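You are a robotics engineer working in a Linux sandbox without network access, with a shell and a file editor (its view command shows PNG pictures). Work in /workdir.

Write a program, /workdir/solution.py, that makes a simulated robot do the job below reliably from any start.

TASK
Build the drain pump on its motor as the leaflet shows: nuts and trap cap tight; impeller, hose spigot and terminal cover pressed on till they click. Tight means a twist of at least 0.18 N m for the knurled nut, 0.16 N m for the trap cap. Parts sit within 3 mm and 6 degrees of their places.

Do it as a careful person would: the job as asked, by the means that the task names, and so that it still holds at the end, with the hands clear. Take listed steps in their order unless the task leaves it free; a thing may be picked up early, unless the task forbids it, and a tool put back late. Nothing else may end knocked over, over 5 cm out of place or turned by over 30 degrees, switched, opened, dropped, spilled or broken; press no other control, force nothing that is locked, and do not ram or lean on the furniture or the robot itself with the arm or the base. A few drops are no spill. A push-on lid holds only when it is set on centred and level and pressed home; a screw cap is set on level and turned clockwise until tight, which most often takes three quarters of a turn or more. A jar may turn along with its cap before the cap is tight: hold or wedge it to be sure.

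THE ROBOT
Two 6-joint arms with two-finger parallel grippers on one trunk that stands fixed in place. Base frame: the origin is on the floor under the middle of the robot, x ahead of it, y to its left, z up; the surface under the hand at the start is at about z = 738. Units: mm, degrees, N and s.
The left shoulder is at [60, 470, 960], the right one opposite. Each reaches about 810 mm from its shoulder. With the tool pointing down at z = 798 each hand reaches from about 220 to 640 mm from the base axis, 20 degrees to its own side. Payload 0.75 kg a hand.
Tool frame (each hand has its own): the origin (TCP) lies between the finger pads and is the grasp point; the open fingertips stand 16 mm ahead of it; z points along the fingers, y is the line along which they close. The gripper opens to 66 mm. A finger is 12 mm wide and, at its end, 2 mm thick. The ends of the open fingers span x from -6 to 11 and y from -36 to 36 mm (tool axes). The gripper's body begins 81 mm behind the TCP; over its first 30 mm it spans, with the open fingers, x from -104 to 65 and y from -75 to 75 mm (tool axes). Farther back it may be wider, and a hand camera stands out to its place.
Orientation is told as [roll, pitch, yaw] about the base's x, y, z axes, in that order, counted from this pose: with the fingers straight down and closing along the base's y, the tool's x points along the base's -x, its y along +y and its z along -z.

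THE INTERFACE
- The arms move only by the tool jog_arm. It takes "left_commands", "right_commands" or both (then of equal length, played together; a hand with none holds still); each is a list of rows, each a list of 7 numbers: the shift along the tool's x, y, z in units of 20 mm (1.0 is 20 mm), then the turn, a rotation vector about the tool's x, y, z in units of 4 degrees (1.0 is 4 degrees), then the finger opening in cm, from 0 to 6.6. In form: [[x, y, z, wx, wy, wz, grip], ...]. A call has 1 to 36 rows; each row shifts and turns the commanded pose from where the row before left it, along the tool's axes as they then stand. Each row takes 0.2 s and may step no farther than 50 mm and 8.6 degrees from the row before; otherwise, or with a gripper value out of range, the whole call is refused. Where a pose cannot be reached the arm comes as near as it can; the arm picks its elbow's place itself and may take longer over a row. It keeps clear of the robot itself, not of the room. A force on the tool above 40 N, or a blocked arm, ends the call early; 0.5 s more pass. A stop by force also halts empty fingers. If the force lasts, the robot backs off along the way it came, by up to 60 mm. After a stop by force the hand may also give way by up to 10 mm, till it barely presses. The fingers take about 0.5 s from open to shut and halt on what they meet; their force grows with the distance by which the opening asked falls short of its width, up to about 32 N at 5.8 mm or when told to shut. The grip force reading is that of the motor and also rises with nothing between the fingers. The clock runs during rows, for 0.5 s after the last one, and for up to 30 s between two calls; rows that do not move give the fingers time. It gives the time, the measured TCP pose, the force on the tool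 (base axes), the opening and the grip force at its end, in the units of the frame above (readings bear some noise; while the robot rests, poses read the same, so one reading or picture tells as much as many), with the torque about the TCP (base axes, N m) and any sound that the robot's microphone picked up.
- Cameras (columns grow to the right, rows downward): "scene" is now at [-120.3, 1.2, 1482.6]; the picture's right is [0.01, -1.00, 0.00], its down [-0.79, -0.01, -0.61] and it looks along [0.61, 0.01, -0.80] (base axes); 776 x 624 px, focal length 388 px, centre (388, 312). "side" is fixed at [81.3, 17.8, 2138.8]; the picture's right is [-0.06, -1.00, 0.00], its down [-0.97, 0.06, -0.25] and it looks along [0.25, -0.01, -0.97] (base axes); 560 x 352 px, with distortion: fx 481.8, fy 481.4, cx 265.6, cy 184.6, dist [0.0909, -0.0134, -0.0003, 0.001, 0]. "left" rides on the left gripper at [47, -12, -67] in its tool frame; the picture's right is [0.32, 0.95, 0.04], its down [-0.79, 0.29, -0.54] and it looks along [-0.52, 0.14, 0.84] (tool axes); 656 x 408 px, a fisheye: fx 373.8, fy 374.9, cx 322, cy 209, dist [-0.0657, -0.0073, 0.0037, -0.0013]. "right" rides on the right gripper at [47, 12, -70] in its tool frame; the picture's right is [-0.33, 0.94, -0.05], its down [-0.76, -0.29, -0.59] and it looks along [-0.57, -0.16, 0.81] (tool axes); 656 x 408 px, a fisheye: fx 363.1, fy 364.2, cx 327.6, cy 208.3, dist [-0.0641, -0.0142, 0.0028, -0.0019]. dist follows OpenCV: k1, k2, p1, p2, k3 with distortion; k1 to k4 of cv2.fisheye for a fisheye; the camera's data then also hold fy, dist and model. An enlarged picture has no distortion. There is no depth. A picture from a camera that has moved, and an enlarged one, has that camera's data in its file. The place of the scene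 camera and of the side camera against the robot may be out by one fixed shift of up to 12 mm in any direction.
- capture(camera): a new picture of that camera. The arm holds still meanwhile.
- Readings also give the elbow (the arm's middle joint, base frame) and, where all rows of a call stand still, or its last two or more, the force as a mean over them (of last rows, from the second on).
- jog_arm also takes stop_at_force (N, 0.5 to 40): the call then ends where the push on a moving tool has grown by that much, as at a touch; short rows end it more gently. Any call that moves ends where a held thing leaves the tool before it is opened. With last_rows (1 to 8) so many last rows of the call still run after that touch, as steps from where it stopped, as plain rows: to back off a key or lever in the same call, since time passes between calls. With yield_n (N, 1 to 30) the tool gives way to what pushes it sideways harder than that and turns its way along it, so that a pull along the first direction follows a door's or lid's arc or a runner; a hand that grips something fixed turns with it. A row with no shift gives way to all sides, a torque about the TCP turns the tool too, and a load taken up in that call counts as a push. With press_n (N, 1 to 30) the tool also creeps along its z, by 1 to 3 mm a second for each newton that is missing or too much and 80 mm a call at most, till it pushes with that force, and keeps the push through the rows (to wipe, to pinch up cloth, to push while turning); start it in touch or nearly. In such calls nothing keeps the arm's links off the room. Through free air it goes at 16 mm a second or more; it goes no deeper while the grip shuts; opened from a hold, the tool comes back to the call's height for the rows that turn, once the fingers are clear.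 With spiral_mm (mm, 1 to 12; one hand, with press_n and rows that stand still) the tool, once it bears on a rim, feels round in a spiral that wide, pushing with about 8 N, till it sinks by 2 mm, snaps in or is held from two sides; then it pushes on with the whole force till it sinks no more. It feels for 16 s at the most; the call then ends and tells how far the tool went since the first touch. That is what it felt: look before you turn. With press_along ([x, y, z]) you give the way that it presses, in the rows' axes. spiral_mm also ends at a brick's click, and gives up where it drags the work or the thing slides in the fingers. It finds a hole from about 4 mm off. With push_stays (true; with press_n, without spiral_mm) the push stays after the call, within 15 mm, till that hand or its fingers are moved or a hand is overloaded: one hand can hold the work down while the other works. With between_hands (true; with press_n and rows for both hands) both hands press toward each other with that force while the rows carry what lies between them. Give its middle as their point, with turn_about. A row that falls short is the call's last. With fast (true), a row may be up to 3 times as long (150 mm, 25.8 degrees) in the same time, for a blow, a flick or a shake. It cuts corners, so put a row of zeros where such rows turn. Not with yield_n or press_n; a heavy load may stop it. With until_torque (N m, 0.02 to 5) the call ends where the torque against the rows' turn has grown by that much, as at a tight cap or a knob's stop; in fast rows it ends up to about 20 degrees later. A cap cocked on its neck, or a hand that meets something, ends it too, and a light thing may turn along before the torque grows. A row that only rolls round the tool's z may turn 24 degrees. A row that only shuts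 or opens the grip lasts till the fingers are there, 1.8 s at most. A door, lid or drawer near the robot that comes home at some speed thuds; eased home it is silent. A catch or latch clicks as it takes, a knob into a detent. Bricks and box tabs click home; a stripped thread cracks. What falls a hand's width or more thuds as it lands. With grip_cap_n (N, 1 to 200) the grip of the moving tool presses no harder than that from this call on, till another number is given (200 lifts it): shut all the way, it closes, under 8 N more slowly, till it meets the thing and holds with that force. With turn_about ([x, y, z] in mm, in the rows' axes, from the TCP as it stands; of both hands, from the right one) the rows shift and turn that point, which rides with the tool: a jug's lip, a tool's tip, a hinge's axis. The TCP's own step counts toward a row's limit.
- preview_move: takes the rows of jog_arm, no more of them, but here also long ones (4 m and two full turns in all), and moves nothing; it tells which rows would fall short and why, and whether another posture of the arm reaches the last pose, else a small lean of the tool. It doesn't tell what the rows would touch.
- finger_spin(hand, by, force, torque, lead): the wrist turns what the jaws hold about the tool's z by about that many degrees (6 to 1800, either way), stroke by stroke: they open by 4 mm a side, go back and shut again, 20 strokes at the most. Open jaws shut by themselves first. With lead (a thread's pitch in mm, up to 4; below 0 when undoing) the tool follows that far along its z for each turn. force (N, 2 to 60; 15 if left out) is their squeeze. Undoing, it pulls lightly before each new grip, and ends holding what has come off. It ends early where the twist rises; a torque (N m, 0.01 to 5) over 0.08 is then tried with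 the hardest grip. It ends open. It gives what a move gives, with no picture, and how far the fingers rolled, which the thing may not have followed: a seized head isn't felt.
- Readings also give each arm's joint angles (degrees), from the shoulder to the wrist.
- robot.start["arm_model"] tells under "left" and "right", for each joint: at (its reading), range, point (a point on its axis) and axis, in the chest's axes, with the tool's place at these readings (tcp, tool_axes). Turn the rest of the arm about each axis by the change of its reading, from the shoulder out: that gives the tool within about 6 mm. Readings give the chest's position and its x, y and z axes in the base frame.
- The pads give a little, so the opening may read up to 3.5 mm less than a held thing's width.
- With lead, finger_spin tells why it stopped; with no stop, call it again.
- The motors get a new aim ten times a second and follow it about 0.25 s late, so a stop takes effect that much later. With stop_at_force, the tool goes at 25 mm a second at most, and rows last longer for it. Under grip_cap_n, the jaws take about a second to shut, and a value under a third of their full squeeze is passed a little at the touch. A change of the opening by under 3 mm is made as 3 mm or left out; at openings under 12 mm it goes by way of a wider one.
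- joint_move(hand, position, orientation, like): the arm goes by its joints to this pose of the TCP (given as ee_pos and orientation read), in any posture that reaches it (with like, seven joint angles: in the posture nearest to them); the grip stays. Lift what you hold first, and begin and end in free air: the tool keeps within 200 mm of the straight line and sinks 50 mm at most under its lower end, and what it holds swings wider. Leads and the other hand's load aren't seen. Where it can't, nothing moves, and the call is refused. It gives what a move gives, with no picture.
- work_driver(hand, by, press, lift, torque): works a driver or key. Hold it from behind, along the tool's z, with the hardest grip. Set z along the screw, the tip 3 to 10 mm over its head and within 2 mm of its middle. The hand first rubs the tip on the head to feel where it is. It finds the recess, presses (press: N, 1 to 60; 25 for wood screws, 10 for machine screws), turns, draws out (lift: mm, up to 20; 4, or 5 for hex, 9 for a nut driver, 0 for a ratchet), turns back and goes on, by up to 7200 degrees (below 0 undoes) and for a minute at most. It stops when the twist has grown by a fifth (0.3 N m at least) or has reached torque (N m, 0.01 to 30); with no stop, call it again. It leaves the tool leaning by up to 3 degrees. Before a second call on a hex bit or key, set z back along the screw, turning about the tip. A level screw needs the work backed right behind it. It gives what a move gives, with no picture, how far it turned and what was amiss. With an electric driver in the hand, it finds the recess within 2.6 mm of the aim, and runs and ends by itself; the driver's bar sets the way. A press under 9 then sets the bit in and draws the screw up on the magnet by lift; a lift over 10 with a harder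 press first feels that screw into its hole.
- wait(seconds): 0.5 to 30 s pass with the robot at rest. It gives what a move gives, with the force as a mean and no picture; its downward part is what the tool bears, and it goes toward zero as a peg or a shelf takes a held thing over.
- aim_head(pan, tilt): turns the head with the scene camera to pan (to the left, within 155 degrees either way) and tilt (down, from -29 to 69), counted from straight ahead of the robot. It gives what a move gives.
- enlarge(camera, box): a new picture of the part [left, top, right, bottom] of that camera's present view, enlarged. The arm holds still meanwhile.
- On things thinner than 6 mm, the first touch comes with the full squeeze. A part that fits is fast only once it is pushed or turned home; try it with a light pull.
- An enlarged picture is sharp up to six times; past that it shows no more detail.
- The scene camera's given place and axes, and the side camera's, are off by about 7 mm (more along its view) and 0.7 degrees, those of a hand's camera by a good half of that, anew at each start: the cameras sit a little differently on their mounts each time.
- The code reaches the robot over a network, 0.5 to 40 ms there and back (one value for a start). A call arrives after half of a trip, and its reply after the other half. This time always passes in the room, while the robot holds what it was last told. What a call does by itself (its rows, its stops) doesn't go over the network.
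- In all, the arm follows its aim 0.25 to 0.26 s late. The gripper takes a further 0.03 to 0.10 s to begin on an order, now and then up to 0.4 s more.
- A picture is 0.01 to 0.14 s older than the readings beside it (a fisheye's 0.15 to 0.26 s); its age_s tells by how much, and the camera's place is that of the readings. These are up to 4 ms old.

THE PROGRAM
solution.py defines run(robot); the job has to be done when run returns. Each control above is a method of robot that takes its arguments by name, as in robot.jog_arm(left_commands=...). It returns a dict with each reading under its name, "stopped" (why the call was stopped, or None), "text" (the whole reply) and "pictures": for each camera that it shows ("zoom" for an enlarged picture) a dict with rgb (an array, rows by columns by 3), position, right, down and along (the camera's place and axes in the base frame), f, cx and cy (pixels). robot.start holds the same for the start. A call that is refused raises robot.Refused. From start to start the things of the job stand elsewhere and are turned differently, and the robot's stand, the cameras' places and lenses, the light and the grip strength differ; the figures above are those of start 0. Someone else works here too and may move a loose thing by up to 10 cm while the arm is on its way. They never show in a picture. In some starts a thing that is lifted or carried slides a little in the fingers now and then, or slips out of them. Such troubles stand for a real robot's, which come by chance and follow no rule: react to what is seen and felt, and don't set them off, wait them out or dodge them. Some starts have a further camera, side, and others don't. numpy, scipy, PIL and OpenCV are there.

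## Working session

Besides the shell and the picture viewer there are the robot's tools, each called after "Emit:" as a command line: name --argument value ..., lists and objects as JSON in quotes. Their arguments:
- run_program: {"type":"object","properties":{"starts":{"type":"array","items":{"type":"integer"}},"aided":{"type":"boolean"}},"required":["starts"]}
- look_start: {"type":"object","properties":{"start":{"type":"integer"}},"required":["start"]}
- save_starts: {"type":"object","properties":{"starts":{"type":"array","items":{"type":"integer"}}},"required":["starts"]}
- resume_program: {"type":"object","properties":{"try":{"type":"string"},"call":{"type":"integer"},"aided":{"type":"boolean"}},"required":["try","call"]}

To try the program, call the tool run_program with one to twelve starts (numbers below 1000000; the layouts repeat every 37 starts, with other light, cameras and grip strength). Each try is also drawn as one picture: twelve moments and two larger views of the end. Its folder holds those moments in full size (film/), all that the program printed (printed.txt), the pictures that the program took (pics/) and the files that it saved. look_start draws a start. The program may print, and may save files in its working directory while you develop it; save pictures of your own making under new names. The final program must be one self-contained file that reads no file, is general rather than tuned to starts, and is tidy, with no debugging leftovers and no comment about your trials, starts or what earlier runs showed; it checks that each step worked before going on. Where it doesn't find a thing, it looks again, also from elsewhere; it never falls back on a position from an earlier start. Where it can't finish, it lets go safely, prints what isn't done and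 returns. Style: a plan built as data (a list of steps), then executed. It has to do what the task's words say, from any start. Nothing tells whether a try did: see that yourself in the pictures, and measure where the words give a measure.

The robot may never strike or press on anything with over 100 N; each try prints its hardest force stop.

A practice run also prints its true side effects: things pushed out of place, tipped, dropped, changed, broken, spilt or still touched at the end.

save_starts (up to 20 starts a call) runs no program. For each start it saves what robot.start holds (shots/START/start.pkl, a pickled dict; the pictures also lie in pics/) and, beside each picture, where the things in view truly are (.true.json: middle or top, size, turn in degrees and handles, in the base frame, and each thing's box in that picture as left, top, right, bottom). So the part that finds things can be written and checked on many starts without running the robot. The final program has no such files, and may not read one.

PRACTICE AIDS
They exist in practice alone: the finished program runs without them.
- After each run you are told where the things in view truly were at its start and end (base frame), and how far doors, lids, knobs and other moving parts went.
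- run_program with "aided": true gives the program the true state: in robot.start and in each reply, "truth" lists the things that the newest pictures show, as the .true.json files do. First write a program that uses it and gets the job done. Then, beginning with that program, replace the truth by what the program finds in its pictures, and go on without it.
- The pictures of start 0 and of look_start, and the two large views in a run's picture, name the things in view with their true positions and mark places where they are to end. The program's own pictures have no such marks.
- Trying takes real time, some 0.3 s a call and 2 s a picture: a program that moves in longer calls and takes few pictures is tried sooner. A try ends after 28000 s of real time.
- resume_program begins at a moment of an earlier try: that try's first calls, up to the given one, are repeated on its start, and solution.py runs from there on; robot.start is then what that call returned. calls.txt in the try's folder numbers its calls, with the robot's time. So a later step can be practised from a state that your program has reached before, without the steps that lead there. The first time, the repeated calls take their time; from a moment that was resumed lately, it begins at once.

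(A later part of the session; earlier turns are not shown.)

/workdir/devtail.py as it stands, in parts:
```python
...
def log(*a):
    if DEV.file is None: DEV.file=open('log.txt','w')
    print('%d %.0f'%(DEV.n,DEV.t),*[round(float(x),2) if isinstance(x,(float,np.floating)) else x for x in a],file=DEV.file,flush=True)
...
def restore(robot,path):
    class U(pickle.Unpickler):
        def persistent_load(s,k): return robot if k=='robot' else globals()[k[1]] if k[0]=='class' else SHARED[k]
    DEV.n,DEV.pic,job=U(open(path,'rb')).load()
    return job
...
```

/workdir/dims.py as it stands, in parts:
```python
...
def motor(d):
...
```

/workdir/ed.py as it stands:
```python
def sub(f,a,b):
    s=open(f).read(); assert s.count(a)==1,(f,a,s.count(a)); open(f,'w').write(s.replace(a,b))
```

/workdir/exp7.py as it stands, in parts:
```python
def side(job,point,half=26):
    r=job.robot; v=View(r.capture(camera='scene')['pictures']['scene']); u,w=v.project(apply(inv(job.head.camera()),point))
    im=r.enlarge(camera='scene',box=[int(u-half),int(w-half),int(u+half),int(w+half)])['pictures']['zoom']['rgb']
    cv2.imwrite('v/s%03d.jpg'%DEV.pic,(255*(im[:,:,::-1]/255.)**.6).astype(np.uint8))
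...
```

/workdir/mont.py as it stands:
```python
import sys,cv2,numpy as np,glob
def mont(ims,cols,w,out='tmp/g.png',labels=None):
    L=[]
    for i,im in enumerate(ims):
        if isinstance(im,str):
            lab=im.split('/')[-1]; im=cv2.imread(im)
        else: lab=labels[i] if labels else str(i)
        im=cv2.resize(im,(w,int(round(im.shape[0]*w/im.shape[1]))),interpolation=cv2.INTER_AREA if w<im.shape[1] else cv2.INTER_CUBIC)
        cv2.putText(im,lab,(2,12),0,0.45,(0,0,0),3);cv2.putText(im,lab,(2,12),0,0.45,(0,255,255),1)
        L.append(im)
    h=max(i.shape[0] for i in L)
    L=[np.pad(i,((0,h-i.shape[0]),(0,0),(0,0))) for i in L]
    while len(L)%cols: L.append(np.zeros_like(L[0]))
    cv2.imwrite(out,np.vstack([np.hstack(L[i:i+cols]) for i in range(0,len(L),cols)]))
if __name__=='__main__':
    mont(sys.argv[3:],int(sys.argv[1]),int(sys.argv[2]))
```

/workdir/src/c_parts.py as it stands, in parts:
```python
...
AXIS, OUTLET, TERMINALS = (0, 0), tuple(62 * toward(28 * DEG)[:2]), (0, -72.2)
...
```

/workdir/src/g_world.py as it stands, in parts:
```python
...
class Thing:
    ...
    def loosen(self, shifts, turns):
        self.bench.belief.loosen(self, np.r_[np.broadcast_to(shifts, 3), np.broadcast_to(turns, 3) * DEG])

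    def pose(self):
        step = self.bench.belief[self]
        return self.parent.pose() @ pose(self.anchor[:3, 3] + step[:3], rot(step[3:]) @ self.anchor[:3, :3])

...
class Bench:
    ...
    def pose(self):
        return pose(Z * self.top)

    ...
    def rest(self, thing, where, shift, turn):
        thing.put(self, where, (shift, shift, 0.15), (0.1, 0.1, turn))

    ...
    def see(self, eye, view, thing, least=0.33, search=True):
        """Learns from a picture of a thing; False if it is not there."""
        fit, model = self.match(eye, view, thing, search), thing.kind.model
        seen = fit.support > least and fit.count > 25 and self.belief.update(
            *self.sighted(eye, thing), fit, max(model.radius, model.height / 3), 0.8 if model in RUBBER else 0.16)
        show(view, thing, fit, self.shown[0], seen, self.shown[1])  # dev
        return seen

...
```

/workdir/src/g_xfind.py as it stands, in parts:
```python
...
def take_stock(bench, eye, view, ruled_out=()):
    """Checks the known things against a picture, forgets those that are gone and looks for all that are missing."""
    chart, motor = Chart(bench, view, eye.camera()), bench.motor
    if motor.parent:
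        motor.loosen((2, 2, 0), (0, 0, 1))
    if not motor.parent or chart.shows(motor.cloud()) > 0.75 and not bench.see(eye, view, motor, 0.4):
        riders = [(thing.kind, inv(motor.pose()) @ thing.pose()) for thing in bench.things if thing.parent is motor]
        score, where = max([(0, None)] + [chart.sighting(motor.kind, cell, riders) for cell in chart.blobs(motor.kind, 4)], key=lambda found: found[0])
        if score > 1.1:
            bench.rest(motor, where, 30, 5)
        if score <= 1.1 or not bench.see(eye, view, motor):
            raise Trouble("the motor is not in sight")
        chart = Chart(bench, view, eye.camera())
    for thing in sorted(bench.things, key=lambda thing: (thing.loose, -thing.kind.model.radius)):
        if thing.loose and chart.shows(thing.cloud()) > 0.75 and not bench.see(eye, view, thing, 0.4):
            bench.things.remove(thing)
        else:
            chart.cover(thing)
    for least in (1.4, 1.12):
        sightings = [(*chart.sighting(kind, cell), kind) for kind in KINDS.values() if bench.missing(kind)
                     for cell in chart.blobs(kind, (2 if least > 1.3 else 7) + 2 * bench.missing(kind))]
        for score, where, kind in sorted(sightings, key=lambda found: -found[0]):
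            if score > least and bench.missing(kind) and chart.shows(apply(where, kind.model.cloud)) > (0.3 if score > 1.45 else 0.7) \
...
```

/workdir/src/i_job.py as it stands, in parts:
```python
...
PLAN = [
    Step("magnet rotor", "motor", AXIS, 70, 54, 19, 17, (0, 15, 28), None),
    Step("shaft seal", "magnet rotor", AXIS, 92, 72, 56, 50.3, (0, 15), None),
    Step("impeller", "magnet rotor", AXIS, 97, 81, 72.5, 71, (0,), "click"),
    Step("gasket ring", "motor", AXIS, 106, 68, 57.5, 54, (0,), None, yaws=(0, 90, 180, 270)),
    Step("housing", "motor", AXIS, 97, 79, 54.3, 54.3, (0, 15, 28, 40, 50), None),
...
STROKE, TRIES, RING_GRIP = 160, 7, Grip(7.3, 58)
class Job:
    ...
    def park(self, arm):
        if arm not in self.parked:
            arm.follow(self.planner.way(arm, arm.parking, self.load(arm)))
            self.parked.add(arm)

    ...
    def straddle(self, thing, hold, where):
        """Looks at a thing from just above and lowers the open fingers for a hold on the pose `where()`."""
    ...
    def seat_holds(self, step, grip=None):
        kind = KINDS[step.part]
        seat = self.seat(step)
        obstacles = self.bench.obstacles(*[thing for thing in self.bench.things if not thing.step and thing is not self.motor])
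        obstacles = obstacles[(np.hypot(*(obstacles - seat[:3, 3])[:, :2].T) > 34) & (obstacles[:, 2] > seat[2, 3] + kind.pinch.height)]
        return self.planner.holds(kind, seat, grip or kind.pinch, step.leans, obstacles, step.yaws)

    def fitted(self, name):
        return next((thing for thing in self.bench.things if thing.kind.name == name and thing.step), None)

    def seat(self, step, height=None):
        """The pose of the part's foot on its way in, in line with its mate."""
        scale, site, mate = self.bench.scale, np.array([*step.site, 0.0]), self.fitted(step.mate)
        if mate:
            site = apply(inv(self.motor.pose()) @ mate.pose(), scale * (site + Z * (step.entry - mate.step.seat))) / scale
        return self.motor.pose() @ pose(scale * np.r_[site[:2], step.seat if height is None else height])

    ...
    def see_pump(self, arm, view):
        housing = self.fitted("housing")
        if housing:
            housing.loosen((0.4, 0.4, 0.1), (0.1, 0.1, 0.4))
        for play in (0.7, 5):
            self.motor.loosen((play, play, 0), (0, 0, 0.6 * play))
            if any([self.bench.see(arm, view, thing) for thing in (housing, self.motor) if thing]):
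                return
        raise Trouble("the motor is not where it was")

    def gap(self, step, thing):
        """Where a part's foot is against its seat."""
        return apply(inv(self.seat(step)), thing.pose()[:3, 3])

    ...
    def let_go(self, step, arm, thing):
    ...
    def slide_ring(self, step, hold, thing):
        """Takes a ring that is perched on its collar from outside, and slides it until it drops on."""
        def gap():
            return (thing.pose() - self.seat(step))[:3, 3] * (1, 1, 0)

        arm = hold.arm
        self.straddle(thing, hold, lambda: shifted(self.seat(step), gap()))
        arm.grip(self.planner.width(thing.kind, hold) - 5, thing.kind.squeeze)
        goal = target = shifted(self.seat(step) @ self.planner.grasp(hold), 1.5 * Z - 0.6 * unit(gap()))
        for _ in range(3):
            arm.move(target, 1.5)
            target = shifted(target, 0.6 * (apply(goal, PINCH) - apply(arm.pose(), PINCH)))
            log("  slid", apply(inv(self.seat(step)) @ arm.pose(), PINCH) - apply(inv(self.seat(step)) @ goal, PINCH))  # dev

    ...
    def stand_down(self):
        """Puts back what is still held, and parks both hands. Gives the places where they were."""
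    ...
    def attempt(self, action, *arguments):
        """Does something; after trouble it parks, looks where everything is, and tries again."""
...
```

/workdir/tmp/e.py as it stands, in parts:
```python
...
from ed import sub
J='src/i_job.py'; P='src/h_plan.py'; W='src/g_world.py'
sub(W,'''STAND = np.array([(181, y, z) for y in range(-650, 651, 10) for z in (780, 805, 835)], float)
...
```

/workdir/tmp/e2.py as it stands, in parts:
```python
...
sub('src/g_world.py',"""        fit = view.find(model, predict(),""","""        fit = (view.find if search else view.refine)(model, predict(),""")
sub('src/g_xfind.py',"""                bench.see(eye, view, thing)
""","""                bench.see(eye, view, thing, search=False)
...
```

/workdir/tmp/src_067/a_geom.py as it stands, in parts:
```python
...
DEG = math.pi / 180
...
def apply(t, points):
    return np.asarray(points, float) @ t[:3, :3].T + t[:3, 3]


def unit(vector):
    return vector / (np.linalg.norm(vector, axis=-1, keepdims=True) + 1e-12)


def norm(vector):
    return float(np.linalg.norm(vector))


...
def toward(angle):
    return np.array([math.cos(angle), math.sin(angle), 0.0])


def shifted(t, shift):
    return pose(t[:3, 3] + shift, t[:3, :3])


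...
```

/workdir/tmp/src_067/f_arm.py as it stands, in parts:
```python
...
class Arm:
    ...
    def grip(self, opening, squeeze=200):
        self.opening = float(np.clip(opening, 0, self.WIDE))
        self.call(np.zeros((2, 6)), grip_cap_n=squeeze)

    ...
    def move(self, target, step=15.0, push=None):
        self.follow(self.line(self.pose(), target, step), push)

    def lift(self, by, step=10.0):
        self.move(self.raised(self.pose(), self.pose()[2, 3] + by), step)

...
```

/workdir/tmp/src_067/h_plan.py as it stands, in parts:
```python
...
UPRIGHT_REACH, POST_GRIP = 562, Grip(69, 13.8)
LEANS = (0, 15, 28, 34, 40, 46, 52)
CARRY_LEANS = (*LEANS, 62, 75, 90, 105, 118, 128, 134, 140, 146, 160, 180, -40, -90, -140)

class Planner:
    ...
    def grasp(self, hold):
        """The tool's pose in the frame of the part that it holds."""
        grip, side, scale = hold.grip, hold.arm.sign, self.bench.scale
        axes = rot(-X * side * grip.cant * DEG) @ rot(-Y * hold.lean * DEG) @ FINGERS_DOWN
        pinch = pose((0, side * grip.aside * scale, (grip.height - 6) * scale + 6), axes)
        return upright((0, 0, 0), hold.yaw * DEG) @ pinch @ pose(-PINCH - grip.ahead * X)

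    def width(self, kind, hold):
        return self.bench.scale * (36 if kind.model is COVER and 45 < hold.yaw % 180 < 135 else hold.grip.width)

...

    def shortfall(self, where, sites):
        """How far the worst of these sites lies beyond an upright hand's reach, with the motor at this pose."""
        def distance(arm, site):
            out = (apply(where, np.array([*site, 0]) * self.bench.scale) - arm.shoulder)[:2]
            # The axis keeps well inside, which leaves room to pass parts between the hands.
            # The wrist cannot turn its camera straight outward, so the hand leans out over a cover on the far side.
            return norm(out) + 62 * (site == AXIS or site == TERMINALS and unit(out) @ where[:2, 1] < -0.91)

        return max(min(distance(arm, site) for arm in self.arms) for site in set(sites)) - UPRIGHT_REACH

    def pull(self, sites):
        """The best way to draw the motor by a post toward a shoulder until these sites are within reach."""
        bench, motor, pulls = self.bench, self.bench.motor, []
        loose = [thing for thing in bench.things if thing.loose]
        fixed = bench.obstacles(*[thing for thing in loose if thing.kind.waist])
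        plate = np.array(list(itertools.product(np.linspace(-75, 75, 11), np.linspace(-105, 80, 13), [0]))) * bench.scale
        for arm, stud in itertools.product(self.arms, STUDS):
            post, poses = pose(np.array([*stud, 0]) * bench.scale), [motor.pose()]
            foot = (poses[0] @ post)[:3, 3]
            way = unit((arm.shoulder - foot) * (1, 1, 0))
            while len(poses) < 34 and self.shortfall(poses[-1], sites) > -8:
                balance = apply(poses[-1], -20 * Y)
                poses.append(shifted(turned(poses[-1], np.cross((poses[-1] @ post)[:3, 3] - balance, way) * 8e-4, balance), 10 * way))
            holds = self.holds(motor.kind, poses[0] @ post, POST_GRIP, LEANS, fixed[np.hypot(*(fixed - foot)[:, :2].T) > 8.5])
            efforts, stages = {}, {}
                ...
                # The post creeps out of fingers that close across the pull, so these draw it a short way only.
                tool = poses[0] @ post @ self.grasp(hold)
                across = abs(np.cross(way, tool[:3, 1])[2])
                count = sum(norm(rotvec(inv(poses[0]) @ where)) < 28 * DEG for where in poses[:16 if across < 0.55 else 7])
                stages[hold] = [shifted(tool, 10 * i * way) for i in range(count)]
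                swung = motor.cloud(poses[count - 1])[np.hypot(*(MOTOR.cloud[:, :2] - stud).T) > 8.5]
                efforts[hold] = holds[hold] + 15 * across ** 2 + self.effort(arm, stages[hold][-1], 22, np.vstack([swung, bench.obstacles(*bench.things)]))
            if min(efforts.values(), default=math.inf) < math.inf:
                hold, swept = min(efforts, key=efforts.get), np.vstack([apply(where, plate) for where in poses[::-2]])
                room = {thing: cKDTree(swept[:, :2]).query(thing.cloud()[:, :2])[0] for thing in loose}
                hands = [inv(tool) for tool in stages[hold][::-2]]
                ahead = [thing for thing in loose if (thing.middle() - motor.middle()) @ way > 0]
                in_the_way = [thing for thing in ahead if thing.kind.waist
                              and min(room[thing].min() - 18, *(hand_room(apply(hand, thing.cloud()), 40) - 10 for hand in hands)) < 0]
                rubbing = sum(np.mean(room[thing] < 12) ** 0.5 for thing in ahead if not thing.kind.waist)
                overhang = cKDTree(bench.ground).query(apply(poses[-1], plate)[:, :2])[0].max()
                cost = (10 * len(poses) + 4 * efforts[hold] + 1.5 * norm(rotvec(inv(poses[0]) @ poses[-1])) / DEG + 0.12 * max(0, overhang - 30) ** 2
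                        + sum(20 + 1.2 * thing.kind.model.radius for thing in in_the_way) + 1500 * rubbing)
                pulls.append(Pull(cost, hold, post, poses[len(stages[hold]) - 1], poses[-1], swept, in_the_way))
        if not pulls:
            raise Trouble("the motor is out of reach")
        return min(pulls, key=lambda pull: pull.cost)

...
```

View /workdir/tmp/g.png

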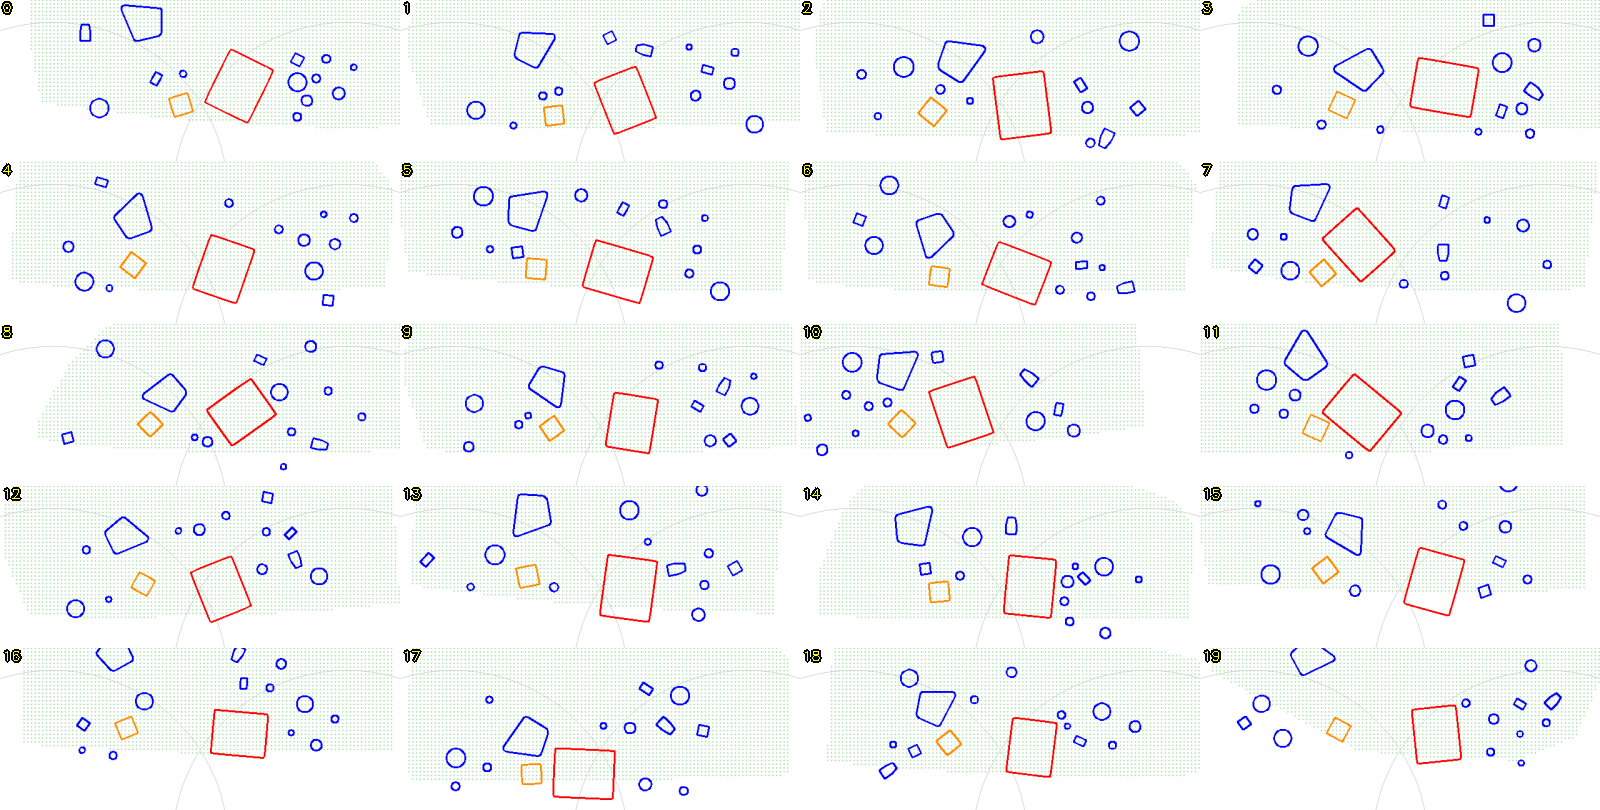

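```bash
cd /workdir && python - <<'E'
from ed import sub
sub('src/h_plan.py','''    def shortfall(self, where, sites):
        """How far the worst of these sites lies beyond an upright hand's reach, with the motor at this pose."""
        def distance(arm, site):
            out = (apply(where, np.array([*site, 0]) * self.bench.scale) - arm.shoulder)[:2]
            # The axis keeps well inside, which leaves room to pass parts between the hands.
            # The wrist cannot turn its camera straight outward, so the hand leans out over a cover on the far side.
            return norm(out) + 62 * (site == AXIS or site == TERMINALS and unit(out) @ where[:2, 1] < -0.91)

        return''','''    def overhang(self, where):
        """How far the base plate stands out over the table's edge, with the motor at this pose."""
        return cKDTree(self.bench.ground).query(apply(where, PLATE * self.bench.scale)[:, :2])[0].max() - 42

    def shortfall(self, where, sites):
        """How far the worst of these sites lies beyond an upright hand's reach, with the motor at this pose."""
        def distance(arm, site):
            out = (apply(where, np.array([*site, 0]) * self.bench.scale) - arm.shoulder)[:2]
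            # The wrist cannot turn its camera straight outward, so the hand leans out over a cover on the far side.
            return norm(out) + spare * (site == AXIS) + 62 * (site == TERMINALS and unit(out) @ where[:2, 1] < -0.91)

        # As far as the table's edge allows, the axis keeps well inside, which leaves room to pass parts between the hands.
        spare = np.clip(24 - 4 * self.overhang(where), 0, 62)
        return''')
sub('src/h_plan.py','''        plate = np.array(list(itertools.product(np.linspace(-75, 75, 11), np.linspace(-105, 80, 13), [0]))) * bench.scale
''','')
sub('src/h_plan.py','apply(where, plate) for where in poses[::-2]','apply(where, PLATE * bench.scale) for where in poses[::-2]')
sub('src/h_plan.py','''                overhang = cKDTree(bench.ground).query(apply(poses[-1], plate)[:, :2])[0].max()
''','')
sub('src/h_plan.py','0.12 * max(0, overhang - 30) ** 2','0.25 * max(0, self.overhang(poses[-1]) + 8) ** 2')
sub('src/h_plan.py','''LEANS = (0, 15, 28, 34, 40, 46, 52)
''','''PLATE = np.array(list(itertools.product(np.linspace(-75, 75, 11), np.linspace(-105, 80, 13), [0])))
LEANS = (0, 15, 28, 34, 40, 46, 52)
''')
sub('src/g_xfind.py','''            bench.rest(motor, where, 30, 5)
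''','''            known = motor.parent
            bench.rest(motor, where, 30, 5)
            if known:
                motor.loosen((0, 0, 1), (1.5, 1.5, 0))
''')
sub('src/i_job.py','''        for play in (0.7, 5):
            self.motor.loosen((play, play, 0), (0, 0, 0.6 * play))
''','''        # At the table's edge the motor may rock.
        for play, rock in ((0.7, 0), (5, 0), (1, 1.5)):
            self.motor.loosen((play, play, rock), (rock, rock, 0.6 * play))
''')
E
(python dry.py 0 1 2 3 4 5 6 7 8 9 > tmp/b1.txt 2>&1 & python dry.py 10 11 12 13 14 15 16 17 18 19 >tmp/b2.txt 2>&1; wait); cat tmp/b1.txt tmp/b2.txt | cut -c1-400
```

```text
0 11s r0 r0 r0 r0 r0 PULLr113,lean15,rot-23,c204 OH 7->5 edge 270 axis 489 
1 9s r0 PULLr85,lean0,rot21,c149 OH 4->22 edge 246 axis 486 
2 6s PULLr33,lean0,rot10,c83 OH 5->15 edge 222 axis 485 
3 3s PULLr30,lean0,rot5,c76 OH 6->7 edge 234 axis 489 
4 5s r-40 r0 r15 r0 PULLr110,lean0,rot0,c160 OH 5->40 edge 246 axis 501 
5 10s r0 PULLr94,lean0,rot-19,c183 OH 5->42 edge 258 axis 495 
6 6s PULLr81,lean0,rot-10,c141 OH 5->38 edge 234 axis 485 
7 5s l0 PULLl88,lean34,rot25,c190 OH 5->6 edge 246 axis 498 
8 6s PULLr76,lean15,rot21,c155 OH 5->7 edge 246 axis 486 
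9 6s r0 r0 r0 PULLr81,lean0,rot-6,c130 OH 5->7 edge 246 axis 489 
10 10s l0 l0 l0 PULLl104,lean0,rot23,c189 OH 4->12 edge 270 axis 484 
11 14s l0 l0 l0 PULLl142,lean28,rot-24,c241 OH 6->5 edge 246 axis 488 
12 8s PULLr68,lean0,rot-15,c138 OH 7->29 edge 246 axis 491 
13 3s r0 r0 PULLr153,lean15,rot-10,c246 OH 5->44 edge 270 axis 509 
14 10s r0 PULLr82,lean0,rot-7,c130 OH 5->7 edge 234 axis 491 
15 4s l-40 r0 PULLr141,lean28,rot-6,c427 OH 5->63 edge 318 axis 518 
16 9s r0 r0 r0 PULLr60,lean46,rot12,c414 PULLr59,lean34,rot12,c297 PULLr97,lean15,rot21,c187 OH 6->28 edge 318 axis 484 
17 3s OH 61->61 edge 234 axis 505 
18 5s r0 r0 PULLr92,lean0,rot-8,c143 OH 6->7 edge 258 axis 488 
19 9s r0 r0 r0 r0 r90 PULLr59,lean46,rot-2,c574 PULLr67,lean40,rot20,c339 PULLr88,lean28,rot25,c209 PULLr32,lean0,rot8,c83 OH 7->23 edge 306 axis 489 
```

```bash
cd /workdir && python - <<'E'
from ed import sub
sub('src/g_xfind.py','''        if score > 1.1:
            known = motor.parent
            bench.rest(motor, where, 30, 5)
            if known:
                motor.loosen((0, 0, 1), (1.5, 1.5, 0))
        if score <= 1.1 or not bench.see(eye, view, motor):
            raise''','''        for rock in (0, 1.5) if score > 1.1 else ():
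            bench.rest(motor, where, 30, 5)
            motor.loosen((0, 0, rock), (rock, rock, 0))
            if bench.see(eye, view, motor):
                break
        else:
            raise''')
E
cat gs.sh st.sh; ./st.sh 068_start47 3 120 "  see|settle" | cut -c1-150
```

```text
r=$1; shift
for s in $*; do echo "== $s: $(awk '/CHECKPOINT 3/{f=1} /CHECKPOINT 4/{f=0} f' runs/${r}_start$s/log.txt | grep -E 'TRUTH gasket|mend|left the tool.*}|DISPL|ASIDE|slid|hangs|lowered|TROUBLE|MOVED|take gasket' | cut -d' ' -f3- | sed 's/tilt None.*//; s/gasket ring//; s/.*left the tool.*/DROP/; s/ ([0-9].*//; s/\(\.[0-9]\)[0-9]\([] ]\)/\1\2/g' | tr -s ' ' | head -${N:-60}| tr '\n' ';' | sed 's/;\(DISPL\|ASIDE\)/\n\1/g; s/\[ /[/g; s/ hangs /h/g; s/take /T/g' | cut -c1-700)"; done
#!/bin/bash
# st.sh run step [lines] [exclude]
awk -v a="CHECKPOINT $2 " -v b="CHECKPOINT $(( $2 + 1 )) " '$0~a{f=1} $0~b{f=0} f' runs/$1/log.txt | grep -v -E "${4:-see .* ok|  at |settle|hop }" | tr -s ' ' | sed 's/^\([0-9]*\) [0-9]* /\1 /; s/ range.*//; s/\(\.[0-9]\)[0-9]\([] ]\)/\1\2/g' | cut -c1-130 | head -${3:-40}
263 CHECKPOINT 3 call 263
263 take gasket ring left 0 15 (7, 4, 3, 1.8, 0, 27)
269 at [-0.5 0.6 -0.0]
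272 down [ 0.4 -0.3 1.3]
273 width 1.9 4.1 0.7
277 held [ 3.0 -26.0 20.4] [ 3.2 -9.8 -56.3]
277 hangs [0.5 1.1 4.6]
281 held [ 3.6 -25.7 20.9] [ 4.1 -11.2 -56.0]
281 hangs [1.1 1.4 5.1]
284 held [ 3.7 -25.5 21.0] [ 4.1 -11.9 -55.8]
295 lowered [-0.3 -1.7 7.0] 2.9
301 seated True [-1.5 -9.0 -0.7] 6.44
305 seated True [ -0.6 -10.0 1.8] 6.67
305 TRUTH gasket ring [ -0.7 -10.4 1.4] tilt None yaw None motor [408.0, 130.0] 98.0
305 mend gasket ring [ -0.6 -10.0 1.8] 90
305 take gasket ring left 0 90 (7.3, 58, 3.0, 0, 0, 0)
311 at [ 0.6 0.2 -1.6]
317 down [-2.1 0.4 0.5]
319 slid [-0.2 -0.3 0.2]
320 slid [1.1 1.4 0.8]
321 slid [-2.1 -2.0 -0.5]
327 seated True [-1.1 -9.3 7.7] 28.04
331 seated True [-1.5 -9.7 0.8] 8.06
331 TRUTH gasket ring [-2.5 -9.2 1.4] tilt None yaw None motor [408.0, 130.0] 98.0
331 mend gasket ring [-1.5 -9.7 0.8] 90
331 take gasket ring left 0 90 (7.3, 58, 3.0, 0, 0, 0)
338 at [ 0.8 -1.4 -0.8]
343 down [-0.1 0.6 0.2]
345 slid [-0.1 -0.8 0.7]
346 slid [ 0.6 -0.0 1.1]
347 slid [-0.0 -0.3 -0.4]
353 seated True [-2.4 -4.5 -2.4] 5.29
357 seated True [ 0.8 -7.5 7.1 ] 10.83
357 TRUTH gasket ring [-2.4 -8.2 1.4] tilt None yaw None motor [408.0, 130.0] 98.0
357 TROUBLE the gasket ring is not on its seat
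380 seated True [ 2.0 -8.0 8.1] 10.23
384 seated True [ 2.1 -8.0 8.4] 10.23
384 mend gasket ring [ 2.1 -8.0 8.4] 90
384 take gasket ring left 0 90 (7.3, 58, 3.0, 0, 0, 0)
393 at [ 0.2 0.6 -0.4]
396 down [-0.6 0. 0.7]
398 slid [ 0.1 -1.5 -0.1]
399 slid [-0.5 -0.2 0.7]
400 slid [-0.4 -0.1 0.7]
406 seated True [-1.4 -8.0 7.9] 26.96
410 seated True [ 0.5 -7.7 6.8] 9.86
410 TRUTH gasket ring [-2.4 -8.2 1.4] tilt None yaw None motor [408.0, 130.0] 98.0
410 mend gasket ring [ 0.5 -7.7 6.8] 90
410 take gasket ring left 0 90 (7.3, 58, 3.0, 0, 0, 0)
416 at [-0.2 -1.0 0.8]
419 down [-0.7 -0.8 0.2]
421 slid [-0.7 0.1 -0.3 ]
422 slid [-0.4 0.3 1.7]
423 slid [ 0.7 0.7 -1.5]
429 seated False [ 0.0 0.0 21. ] 0.07
433 seated True [ 5.5 -7.7 14.5] 9.77
433 TRUTH gasket ring [-2.4 -8.2 1.4] tilt None yaw None motor [408.0, 130.0] 98.0
433 mend gasket ring [ 5.5 -7.7 14.5] 90
433 take gasket ring left 0 90 (7.3, 58, 3.0, 0, 0, 0)
439 at [-0.0 -0.3 -0.3]
441 down [-0.6 -0.9 0.5]
443 slid [ 0.1 0.4 -0.2]
444 slid [0.2 0.3 0.7]
445 slid [-0.7 0.0 1.1]
451 seated True [-1.0 -2.8 -0.1] 10.41
455 seated True [-0.8 -3.5 2.0] 8.71
455 TRUTH gasket ring [-1.8 -4.4 1.4] tilt None yaw None motor [408.0, 130.0] 98.0
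455 TROUBLE the gasket ring is not on its seat
478 seated True [-0.9 -3.5 2.3 ] 7.8
482 seated True [-0.9 -3.6 2.4] 7.61
482 mend gasket ring [-0.9 -3.6 2.4] 90
482 take gasket ring left 0 90 (7.3, 58, 3.0, 0, 0, 0)
491 at [-0.0 0.1 -0.2]
493 down [-0.4 -0.1 0.7]
495 slid [1. 0.8 0.4]
496 slid [-1.6 -0.8 2.5]
497 slid [-0.6 -0.0 -1.1]
503 seated True [-0.5 -1.1 -0.2] 1.64
507 seated True [-0.4 -1.2 0.0] 1.61
507 TRUTH gasket ring [-0.3 -0.7 -0.6] tilt None yaw None motor [409.0, 130.0] 98.0
```

```bash
cd /workdir && grep -B8 -A6 "TROUBLE" runs/068_start19/log.txt | cut -c1-170; for s in 45 54; do echo == $s; grep -v "  see\|settle" runs/068_start$s/log.txt | grep -B7 -A3 "TROUBLE" | cut -c1-170; done
```

```text
549 810   TRUTH gasket ring [-1.9  0.3 -0.3] tilt None yaw None motor [393.0, -114.0] 57.0
549 810 CHECKPOINT 4 call 549
549 810 take housing left 28 255 (75.3, 48, 3.0, 0, 0, 0)
555 821   see 74 housing ok 0.52 1111 [ 0.6 -0.9 -1.4 -0.1  0.1 -0.1] range 1.02 Bench 186
556 823   settle 1 [-0.36  0.74 -0.62] [-0.02 -0.07  0.18 -0.05 -0.26 -0.2 ]
557 825   at [1.27 0.45 2.26]
557 825   settle 0 [ 0.3   0.36 -2.61] [-0.02 -0.07  0.18 -0.05 -0.26 -0.2 ]
558 826   width 49.8 44.84 29.9
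558 826 TROUBLE the fingers did not close on the housing
573 839   see 75 motor ok 0.68 846 [-0.5  0.8 -0.1  0.1  0.  -0. ] range -0.05 Bench 963
573 839   see 75 housing ok 0.63 452 [-0.5  0.6 -0.8  0.3  0.5 -0.2] range 0.02 Bench 1185
573 839   see 75 rotor block ok 0.73 122 [-0.1 -0.1 -0.1 -0.1  0.3 -0.2] range 0.0 Bench 987
573 839   see 75 trap cap ok 0.86 98 [ 1.4  0.8 -1.3  0.1 -0.9 -0. ] range 0.17 Bench 1142
573 839   see 75 terminal cover ok 0.61 75 [-0.6  1.  -0.7  1.1  0.8  0.3] range 0.1 Bench 1130
573 839   see 75 coin strainer ok 0.75 88 [ 2.8 -1.6 -2.9  0.4  0.6  0. ] range 0.37 Bench 1216
== 45
71 123   pulled [-66.4  -76.89  -3.69] [-70.59 -65.33  -0.31] [11.1, 16.2, -5.5] 12.9 35.26 13.81
84 133   motor [ 412.57 -133.16  742.23] 43.68
84 133 CHECKPOINT 0 call 84
84 133 take magnet rotor right 0 75 (50, 13, 3.0, 0, 0, 0)
91 147   at [-0.35  0.23 -0.18]
92 148   width 10.9 12.14 13.2
94 152    ! jog_arm {'stopped': 'stopped in row 4 (right hand): the held thing left the tool; the commanded pose is now the measured one', 'stopped in row 4 (right hand)'
94 152 TROUBLE the right arm was stopped in row 4 (right hand): the held thing left the tool; the commanded pose is now the measured one
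95 152   MOVED magnet rotor [303.0, 55.0, 756.0] tilt 90 by 165.87
108 163 found magnet rotor 1.5 [302.77  51.62 751.85] 90.0
113 173 hop magnet rotor [302.53  51.97 752.05] [271.3   49.3  752.07] [0.71 0.71 0.  ] (105, 0, Grip(height=28, width=20, ahead=3.0, dent=0, cant=0, aside=0))
== 54
367 534   regrip [ 0.02 -0.19  1.87] [-0.12  0.74] [-0.15  0.48 -0.07]
370 538   regrip [ 0.14 -0.16  1.57] [-0.24  0.8 ] [-0.65  0.06 -0.1 ]
374 543   twist -49.84 0.2 [ 6.08 -0.82 13.63]
376 544   twist -32.41 0.23 [ 5.99 -1.41 13.62]
377 545   twist -28.81 0.17 [ 6.25 -2.35 13.52]
378 546   twist -25.71 0.33 [ 6.25 -2.64 13.51]
380 548    ! jog_arm {'stopped': 'stopped in row 1 (left hand): the held thing left the tool; the commanded pose is now the measured one', 'stopped in row 1 (left hand)':
380 548 TROUBLE the left arm was stopped in row 1 (left hand): the held thing left the tool; the commanded pose is now the measured one
381 548   MOVED magnet rotor [284.0, 27.0, 799.0] tilt 0 by 12.26
381 548   MOVED shaft seal [286.0, 28.0, 809.0] tilt None by 12.21
381 548   MOVED gasket ring [283.0, 27.0, 808.0] tilt None by 11.31
```

```bash
cd /workdir && grep "see .* gasket" runs/068_start47/log.txt | awk '$1>280 && $1<460' | cut -c1-90 | head -24; ./st.sh 068_start54 5 70 "  see|settle|MOVED" | cut -c1-110
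```

```text
281 446   see 45 gasket ring ok 0.73 350 [-0.8  0.5 -0.5  2.6 -1.1  0. ] range -0.05 Arm 1
284 450   see 46 gasket ring ok 0.7 351 [-0.5  0.6  0.3  1.9 -0.1  0.7] range -0.57 Arm 10
301 476   see 47 gasket ring ok 0.75 517 [ 0.5  9.9  2.6 -8.6  1.5 -0. ] range -3.9 Thing 
305 482   see 48 gasket ring ok 0.76 412 [-2.8  0.9  5.5 -0.2  1.6  0. ] range -3.2 Thing 
309 488   see 49 gasket ring ok 0.76 456 [-0.4  0.2  0.4 -1.3 -2.8  1. ] range -0.42 Thing
327 511   see 50 gasket ring NO 0.6 398 [  1.7   8.   -0.3 -12.3   7.8  -0. ] range -2.16 
327 511   see 50 gasket ring ok 0.74 262 [  2.4   9.2 -10.5   3.    3.3  -0. ] range 10.39
331 520   see 51 gasket ring NO 0.38 368 [ 0.5 -0.3 -3.   7.  -2.1 -0. ] range 1.13 Thing 
331 520   see 51 gasket ring ok 0.74 346 [ 0.5  9.8  2.1 -3.6  7.5 -0.1] range -0.99 Thing
335 528   see 52 gasket ring ok 0.59 352 [ 0.3 -1.8 -2.5 -7.2  0.1  1.2] range 2.24 Thing 
353 555   see 53 gasket ring ok 0.5 328 [ 2.5  4.2 -3.7 -7.5 -3.9  0. ] range 1.45 Thing 1
357 562   see 54 gasket ring NO 0.39 407 [-1.9  0.7  6.  -7.3  0.7 -0. ] range -3.08 Thing
357 562   see 54 gasket ring ok 0.63 418 [-3.8  7.8  0.6 -9.3 -7.   0. ] range -2.36 Thing
380 589   see 57 gasket ring ok 0.55 469 [ 2.1  2.  -4.5  6.5  2.5 -0. ] range 2.69 Thing 
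384 594   see 58 gasket ring ok 0.62 411 [-0.9 -0.1  1.3 -3.5 -1.6 -0.1] range -0.88 Thing
388 601   see 59 gasket ring ok 0.57 278 [ 5.4 -0.6 -8.7 -5.4  1.1  6.5] range 7.43 Thing 
406 624   see 60 gasket ring NO 0.59 350 [  2.2   6.4  -0.8 -14.3   8.1   0.2] range -1.27
406 624   see 60 gasket ring ok 0.71 256 [  2.8   8.1 -11.8   4.5   4.4   0. ] range 11.34
410 632   see 61 gasket ring NO 0.41 360 [ 1.2 -0.4 -3.7  6.1 -3.4 -0. ] range 1.61 Thing 
410 632   see 61 gasket ring ok 0.65 406 [-2.   7.8  1.8 -7.3  7.   0. ] range -1.63 Thing
414 641   see 62 gasket ring ok 0.6 295 [ 3.5 -0.7 -7.9 -6.   0.8  0.8] range 6.56 Thing 1
429 658   see 63 gasket ring NO 0.48 355 [ 2.3  4.3 -3.  -5.3 -3.8  0. ] range 1.01 Thing 
429 658   see 63 gasket ring NO 0.74 163 [  2.4   3.  -23.4 -28.3   0.   -0.7] range 18.21
433 666   see 64 gasket ring ok 0.66 392 [ -2.3   7.4 -11.6  -7.2   7.    0. ] range 4.55 
278 CHECKPOINT 5 call 278
278 take knurled nut left 0 0 (12.5, 25, 0, 0, 0, 0)
284 at [-0.5 0.2 -0.0]
285 width 24.4 25.6 32.7
289 held [ 0.5 0.0 22.4] [ -0.1 -0.4 -57.2]
292 held [ 0.6 -0. 22.4] [ -0.2 -0.5 -57.2]
296 lowered [-0.8 -0.3 7.3] 1.21
302 regrip [-0.3 -0. 7.1] [0.2 0.3] [-0.2 -0.1 0.6]
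305 regrip [0.0 0.0 6.5] [-0.0 0.4] [ 0.4 -0.7 0.0]
312 regrip [-0.0 -0.1 6.3] [0.0 0.5] [ 1.2 -0.5 0.3]
315 regrip [ 0.0 -0.0 5.9] [-0.1 0.5] [ 0.5 -0.4 0.2]
322 regrip [ 0.0 -0.1 5.5] [-0.0 0.5] [-0.0 -0.4 0.5]
325 regrip [ 0.1 -0.1 5.1] [-0.1 0.6] [ 0.0 -0.7 -0.4]
332 regrip [ 0.0 -0.2 4.4] [-0.2 0.6] [-0.0 0.0 -0.4]
335 regrip [ 0.1 -0.1 4.1] [-0.2 0.7] [ 0.2 -0.1 -0.4]
342 regrip [ 0.0 -0.2 3.5] [-0.2 0.7] [-0.5 0.4 -0.2]
345 regrip [ 0.1 -0.2 3.2] [-0.3 0.7] [-0.2 -0.0 -0.3]
352 regrip [-0. -0.1 1.9] [-0.2 0.6] [-1.1 0.8 -0.8]
355 regrip [ 0.0 -0.1 1.9] [-0.3 0.6] [-0.5 0.9 -0.5]
367 regrip [ 0.0 -0.1 1.8] [-0.1 0.7] [-0.1 0.4 -0.0]
370 regrip [ 0.1 -0.1 1.5] [-0.2 0.8 ] [-0.6 0.0 -0.1 ]
374 twist -49.8 0.2 [ 6.0 -0.8 13.6]
376 twist -32.4 0.2 [ 5.9 -1.4 13.6]
377 twist -28.8 0.1 [ 6.2 -2.3 13.5]
378 twist -25.7 0.3 [ 6.2 -2.6 13.5]
380 ! jog_arm {'stopped': 'stopped in row 1 (left hand): the held thing left the tool; the commanded pose is n
380 TROUBLE the left arm was stopped in row 1 (left hand): the held thing left the tool; the commanded pose is
402 seated True [ 0.2 -0.1 1.3] 0.65
406 seated True [ 0.2 -0.1 0.9] 0.39
406 mend knurled nut [ 0.2 -0.1 0.9] 270
406 take knurled nut right 0 270.0 (12.5, 25, 0, 0, 0, 0)
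412 at [-0.1 0.3 -1.4]
413 width 24.4 25.6 33.2
415 twist -18.0 0.4 [-0.2 -0.1 13.9]
416 twist -14.5 0.5 [-0.1 0.2 13.8]
422 seated True [0.0 0.4 1.5] 0.42
426 seated True [0.0 0.3 1.0] 0.35
426 TRUTH knurled nut [-0.4 -0.4 -0.3] tilt 0 yaw -53.0 motor [283.0, 41.0] -178.0
```

```bash
cd /workdir && python mont.py 4 330 runs/068_start47/v/0{46,47,48,49,50,52,57,58}.jpg
```

```text
(no output)
```

View /workdir/tmp/g.png

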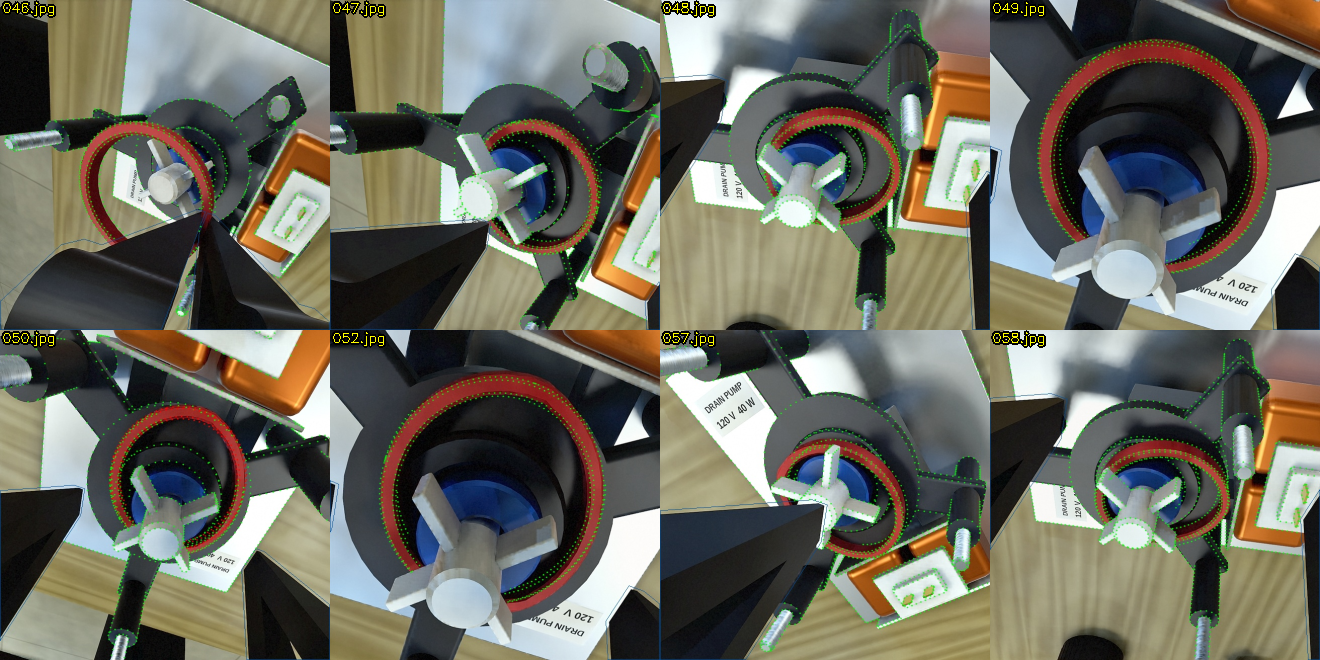

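```bash
cd /workdir && ./gs.sh 068 45 19 38 43 54 | cut -c1-600; ./gs.sh 065 42 37 40 44 46 49 | sed 's/; slid [^;]*//g; s/T[a-z]* 0 [0-9]*;//g' | grep DISPL | cut -c1-260
```

```text
== 45: Tleft 0 30;h[0.1 5.3 7.3];Tright 0 75;h[-0.2 -2.4 3.5];h[-0.9 -2.7 4.1]; lowered [-0.4 0.1 6.2] 0.23; TRUTH [-1.7 -0.4 -0.3] ;
== 19: Tleft 0 15;h[1.6 1.8 3.9];Tright 15 0;h[-2.7 -1.6 2.4];Tright 0 0;h[-1.3 -6.5 8.3];Tright 0 270;h[2.2 -4.3 14.4];Tright 0 285;h[-0.2 -1.3 4.2];h[-0.4 -1.5 4.8 ]; lowered [-0.4 1.3 6.3 ] 0.28; TRUTH [-1.9 0.3 -0.3] ;
== 38: Tleft 0 315;h[0.3 1.4 3.9];h[-0.2 1.6 4.3]; lowered [-0.7 -0.7 6.6] 0.37; TRUTH [-1.4 1.5 0.5] ;
== 43: Tleft 0 45;h[0.1 0.8 4.2];h[0.8 0.9 4.5]; lowered [-0.3 -0.8 5.9] 0.62; TRUTH [1.3 -0.3 0.3] ;
== 54: Tleft 0 315;h[1.4 1.7 9.3];Tleft 0 0;h[1.2 1.5 5.1];h[1.1 1.7 5.3]; lowered [0.0 -0.2 4.6 ] -0.43; TRUTH [-0.3 -2.8 4.3] ;mend [-0.5 -2.2 4.6] 90;Tleft 0 90; slid [-1.2 -0.0 0.3]; slid [0.2 -0.3 -2.3]; slid [1.1 1.4 2.7]; TRUTH [-0.4 0.2 -0.6] ;
DISPLACE [0.8 -4.9 0. ];mend [-1.4 -8.9 2.4 ] 90; TRUTH [-0.8 -4.8 2.1] ;mend [-0.9 -4.1 2.3] 90; TRUTH [-0.2 -1.8 0.1] 
DISPLACE [3.8 -4.5 0. ];mend [-4.2 -8.3 2.3] 90; TRUTH [-0.5 -7.7 2.1] ;mend [-0.1 -7.1 2.5] 90; TRUTH [-0. -2.8 1.1] ;mend [-0.0 -2.5 1.2] 90; TRUTH [-0.3 -0.8 0.1] 
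DISPLACE [-1.5 -5.6 0. ];mend [0.9 -5.1 2.7] 90; TRUTH [0.7 -0.1 0.1] 
DISPLACE [5.4 2.5 0. ];mend [4.4 0.6 2.7] 90; TRUTH [-2.1 -0.8 2. ] ;mend [-2.1 -0.3 1.7] 90; TRUTH [0.7 -0.1 0.1] 
DISPLACE [-0.6 -5.8 0. ];mend [0.9 -0.7 0.1] 90; TRUTH [1.8 -0. -0.4] 
DISPLACE [3.4 -1.2 0. ];mend [0.4 0.5 0.3] 90; TRUTH [1.8 -1. -0.4] 
DISPLACE [3.1 3.0 0. ];mend [6.9 1.1 3.0] 90; TRUTH [-4. 0.4 2.3] ;mend [-3.5 -0.1 2.5] 90; TRUTH [-0.5 -0.4 0.3] 
DISPLACE [-5.7 3.8 0. ];mend [-3.0 5.0 2.5] 90; TRUTH [-0.5 1. 0.3] 
DISPLACE [3.1 -2.0 0. ];mend [6.1 -2.7 2.3 ] 90; TRUTH [0.5 -1.4 0.5] 
DISPLACE [-0.8 5.6 0. ];mend [-7.9 4.3 3.1] 90;DROP;DROP;mend [0.2 0.4 1.5] 90; TRUTH [-0.6 0.4 0.5] 
DISPLACE [-3.6 4.2 0. ];mend [0.2 0.4 0.3] 90; TRUTH [-0.2 0.1 0.1] 
DISPLACE [-4.4 3.5 0. ];mend [-2.4 0.3 2.0] 90; TRUTH [-0.6 -0.9 0.1] 
```

```bash
cd /workdir && cat exp14.py; grep "CHECKPOINT [34] " runs/068_start*/log.txt
```

```text
def experiment(robot):
    job=Job(robot); job.attempt(job.prepare); job.attempt(job.arrange)
    for i in range(4):
        checkpoint(job,i); job.attempt(job.fit,PLAN[i])
    step=PLAN[3]; rnd=np.random.default_rng(int(os.getcwd().split('start')[-1]))
    for i in range(4):
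        checkpoint(job,'x%d'%i)
        thing=job.fitted('gasket ring'); thing.step=None
        if i%2==0:
            holds=job.seat_holds(step,RING_GRIP); hold=min(holds,key=holds.get); arm=hold.arm
            job.straddle(thing,hold,lambda: job.seat(step)); arm.grip(58*job.bench.scale-5)
            off=toward(rnd.uniform(0,6.3))*rnd.uniform(3.5,7); log('DISPLACE',off)
            with contextlib.suppress(Trouble):
                arm.lift(5,2.0); arm.move(shifted(arm.pose(),job.motor.pose()[:3,:3]@off),2.0)
            job.let_go(step,arm,thing); job.park(arm)
        else:
            log('ASIDE')
            with contextlib.suppress(Trouble): job.set_aside(thing,job.motor.pose())
            job.stand_down()
        job.attempt(job.fit,step)
    checkpoint(job,4); job.attempt(job.fit,PLAN[4]); job.stand_down()
runs/068_start19/log.txt:399 597 CHECKPOINT 3 call 399
runs/068_start19/log.txt:549 810 CHECKPOINT 4 call 549
runs/068_start38/log.txt:222 341 CHECKPOINT 3 call 222
runs/068_start38/log.txt:259 396 CHECKPOINT 4 call 259
runs/068_start43/log.txt:214 333 CHECKPOINT 3 call 214
runs/068_start43/log.txt:252 390 CHECKPOINT 4 call 252
runs/068_start45/log.txt:263 414 CHECKPOINT 3 call 263
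runs/068_start45/log.txt:327 510 CHECKPOINT 4 call 327
runs/068_start47/log.txt:263 417 CHECKPOINT 3 call 263
runs/068_start47/log.txt:507 764 CHECKPOINT 4 call 507
runs/068_start54/log.txt:170 254 CHECKPOINT 3 call 170
runs/068_start54/log.txt:250 368 CHECKPOINT 4 call 250
```

```bash
cd /workdir && python - <<'E'
from ed import sub
sub('src/i_job.py','''        arm.grip(self.planner.width(thing.kind, hold) - 5, thing.kind.squeeze)
        goal = target = shifted(self.seat(step) @ self.planner.grasp(hold), 1.5 * Z - 0.6 * unit(gap()))
''','''        # Across the line of closing it has to be lifted, or its dented sides would jam on the collar.
        across = min(abs(gap() @ arm.pose()[:3, 0]) / 6, 1)
        arm.grip(self.planner.width(thing.kind, hold) - 5 - 3 * across, thing.kind.squeeze)
        arm.lift(4 * across, 1.5)
        goal = target = shifted(self.seat(step) @ self.planner.grasp(hold), (1.5 + 2.5 * across) * Z - 0.6 * unit(gap()))
''')
E
cat > exp16.py <<'E'
def experiment(robot):
    k=int(os.getcwd().split('start')[-1])
    job=restore(robot,'/workdir/runs/068_start%d/cp/%d.pkl'%(k,3 if k==47 else 4))
    step=PLAN[3]; rnd=np.random.default_rng(k)
    if k==47: job.attempt(job.fit,step)
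    for i in range(4):
        thing=job.fitted('gasket ring'); thing.step=None
        holds=job.seat_holds(step,RING_GRIP); hold=min(holds,key=holds.get); arm=hold.arm
        job.straddle(thing,hold,lambda: job.seat(step)); arm.grip(58*job.bench.scale-6)
        off=toward((rnd.uniform(-25,25)+(-90,90,-90,-90)[i])*DEG)*rnd.uniform(5,9); log('DISPLACE',off)
        with contextlib.suppress(Trouble):
            arm.lift(5,2.0); arm.move(shifted(arm.pose(),job.motor.pose()[:3,:3]@off),2.0)
        job.let_go(step,arm,thing); job.park(arm)
        job.attempt(job.fit,step)
    job.stand_down()
E
python build.py all devtail.py exp16.py "run=guarded(spied(experiment))"
```

```text
import ok 2130 lines
```

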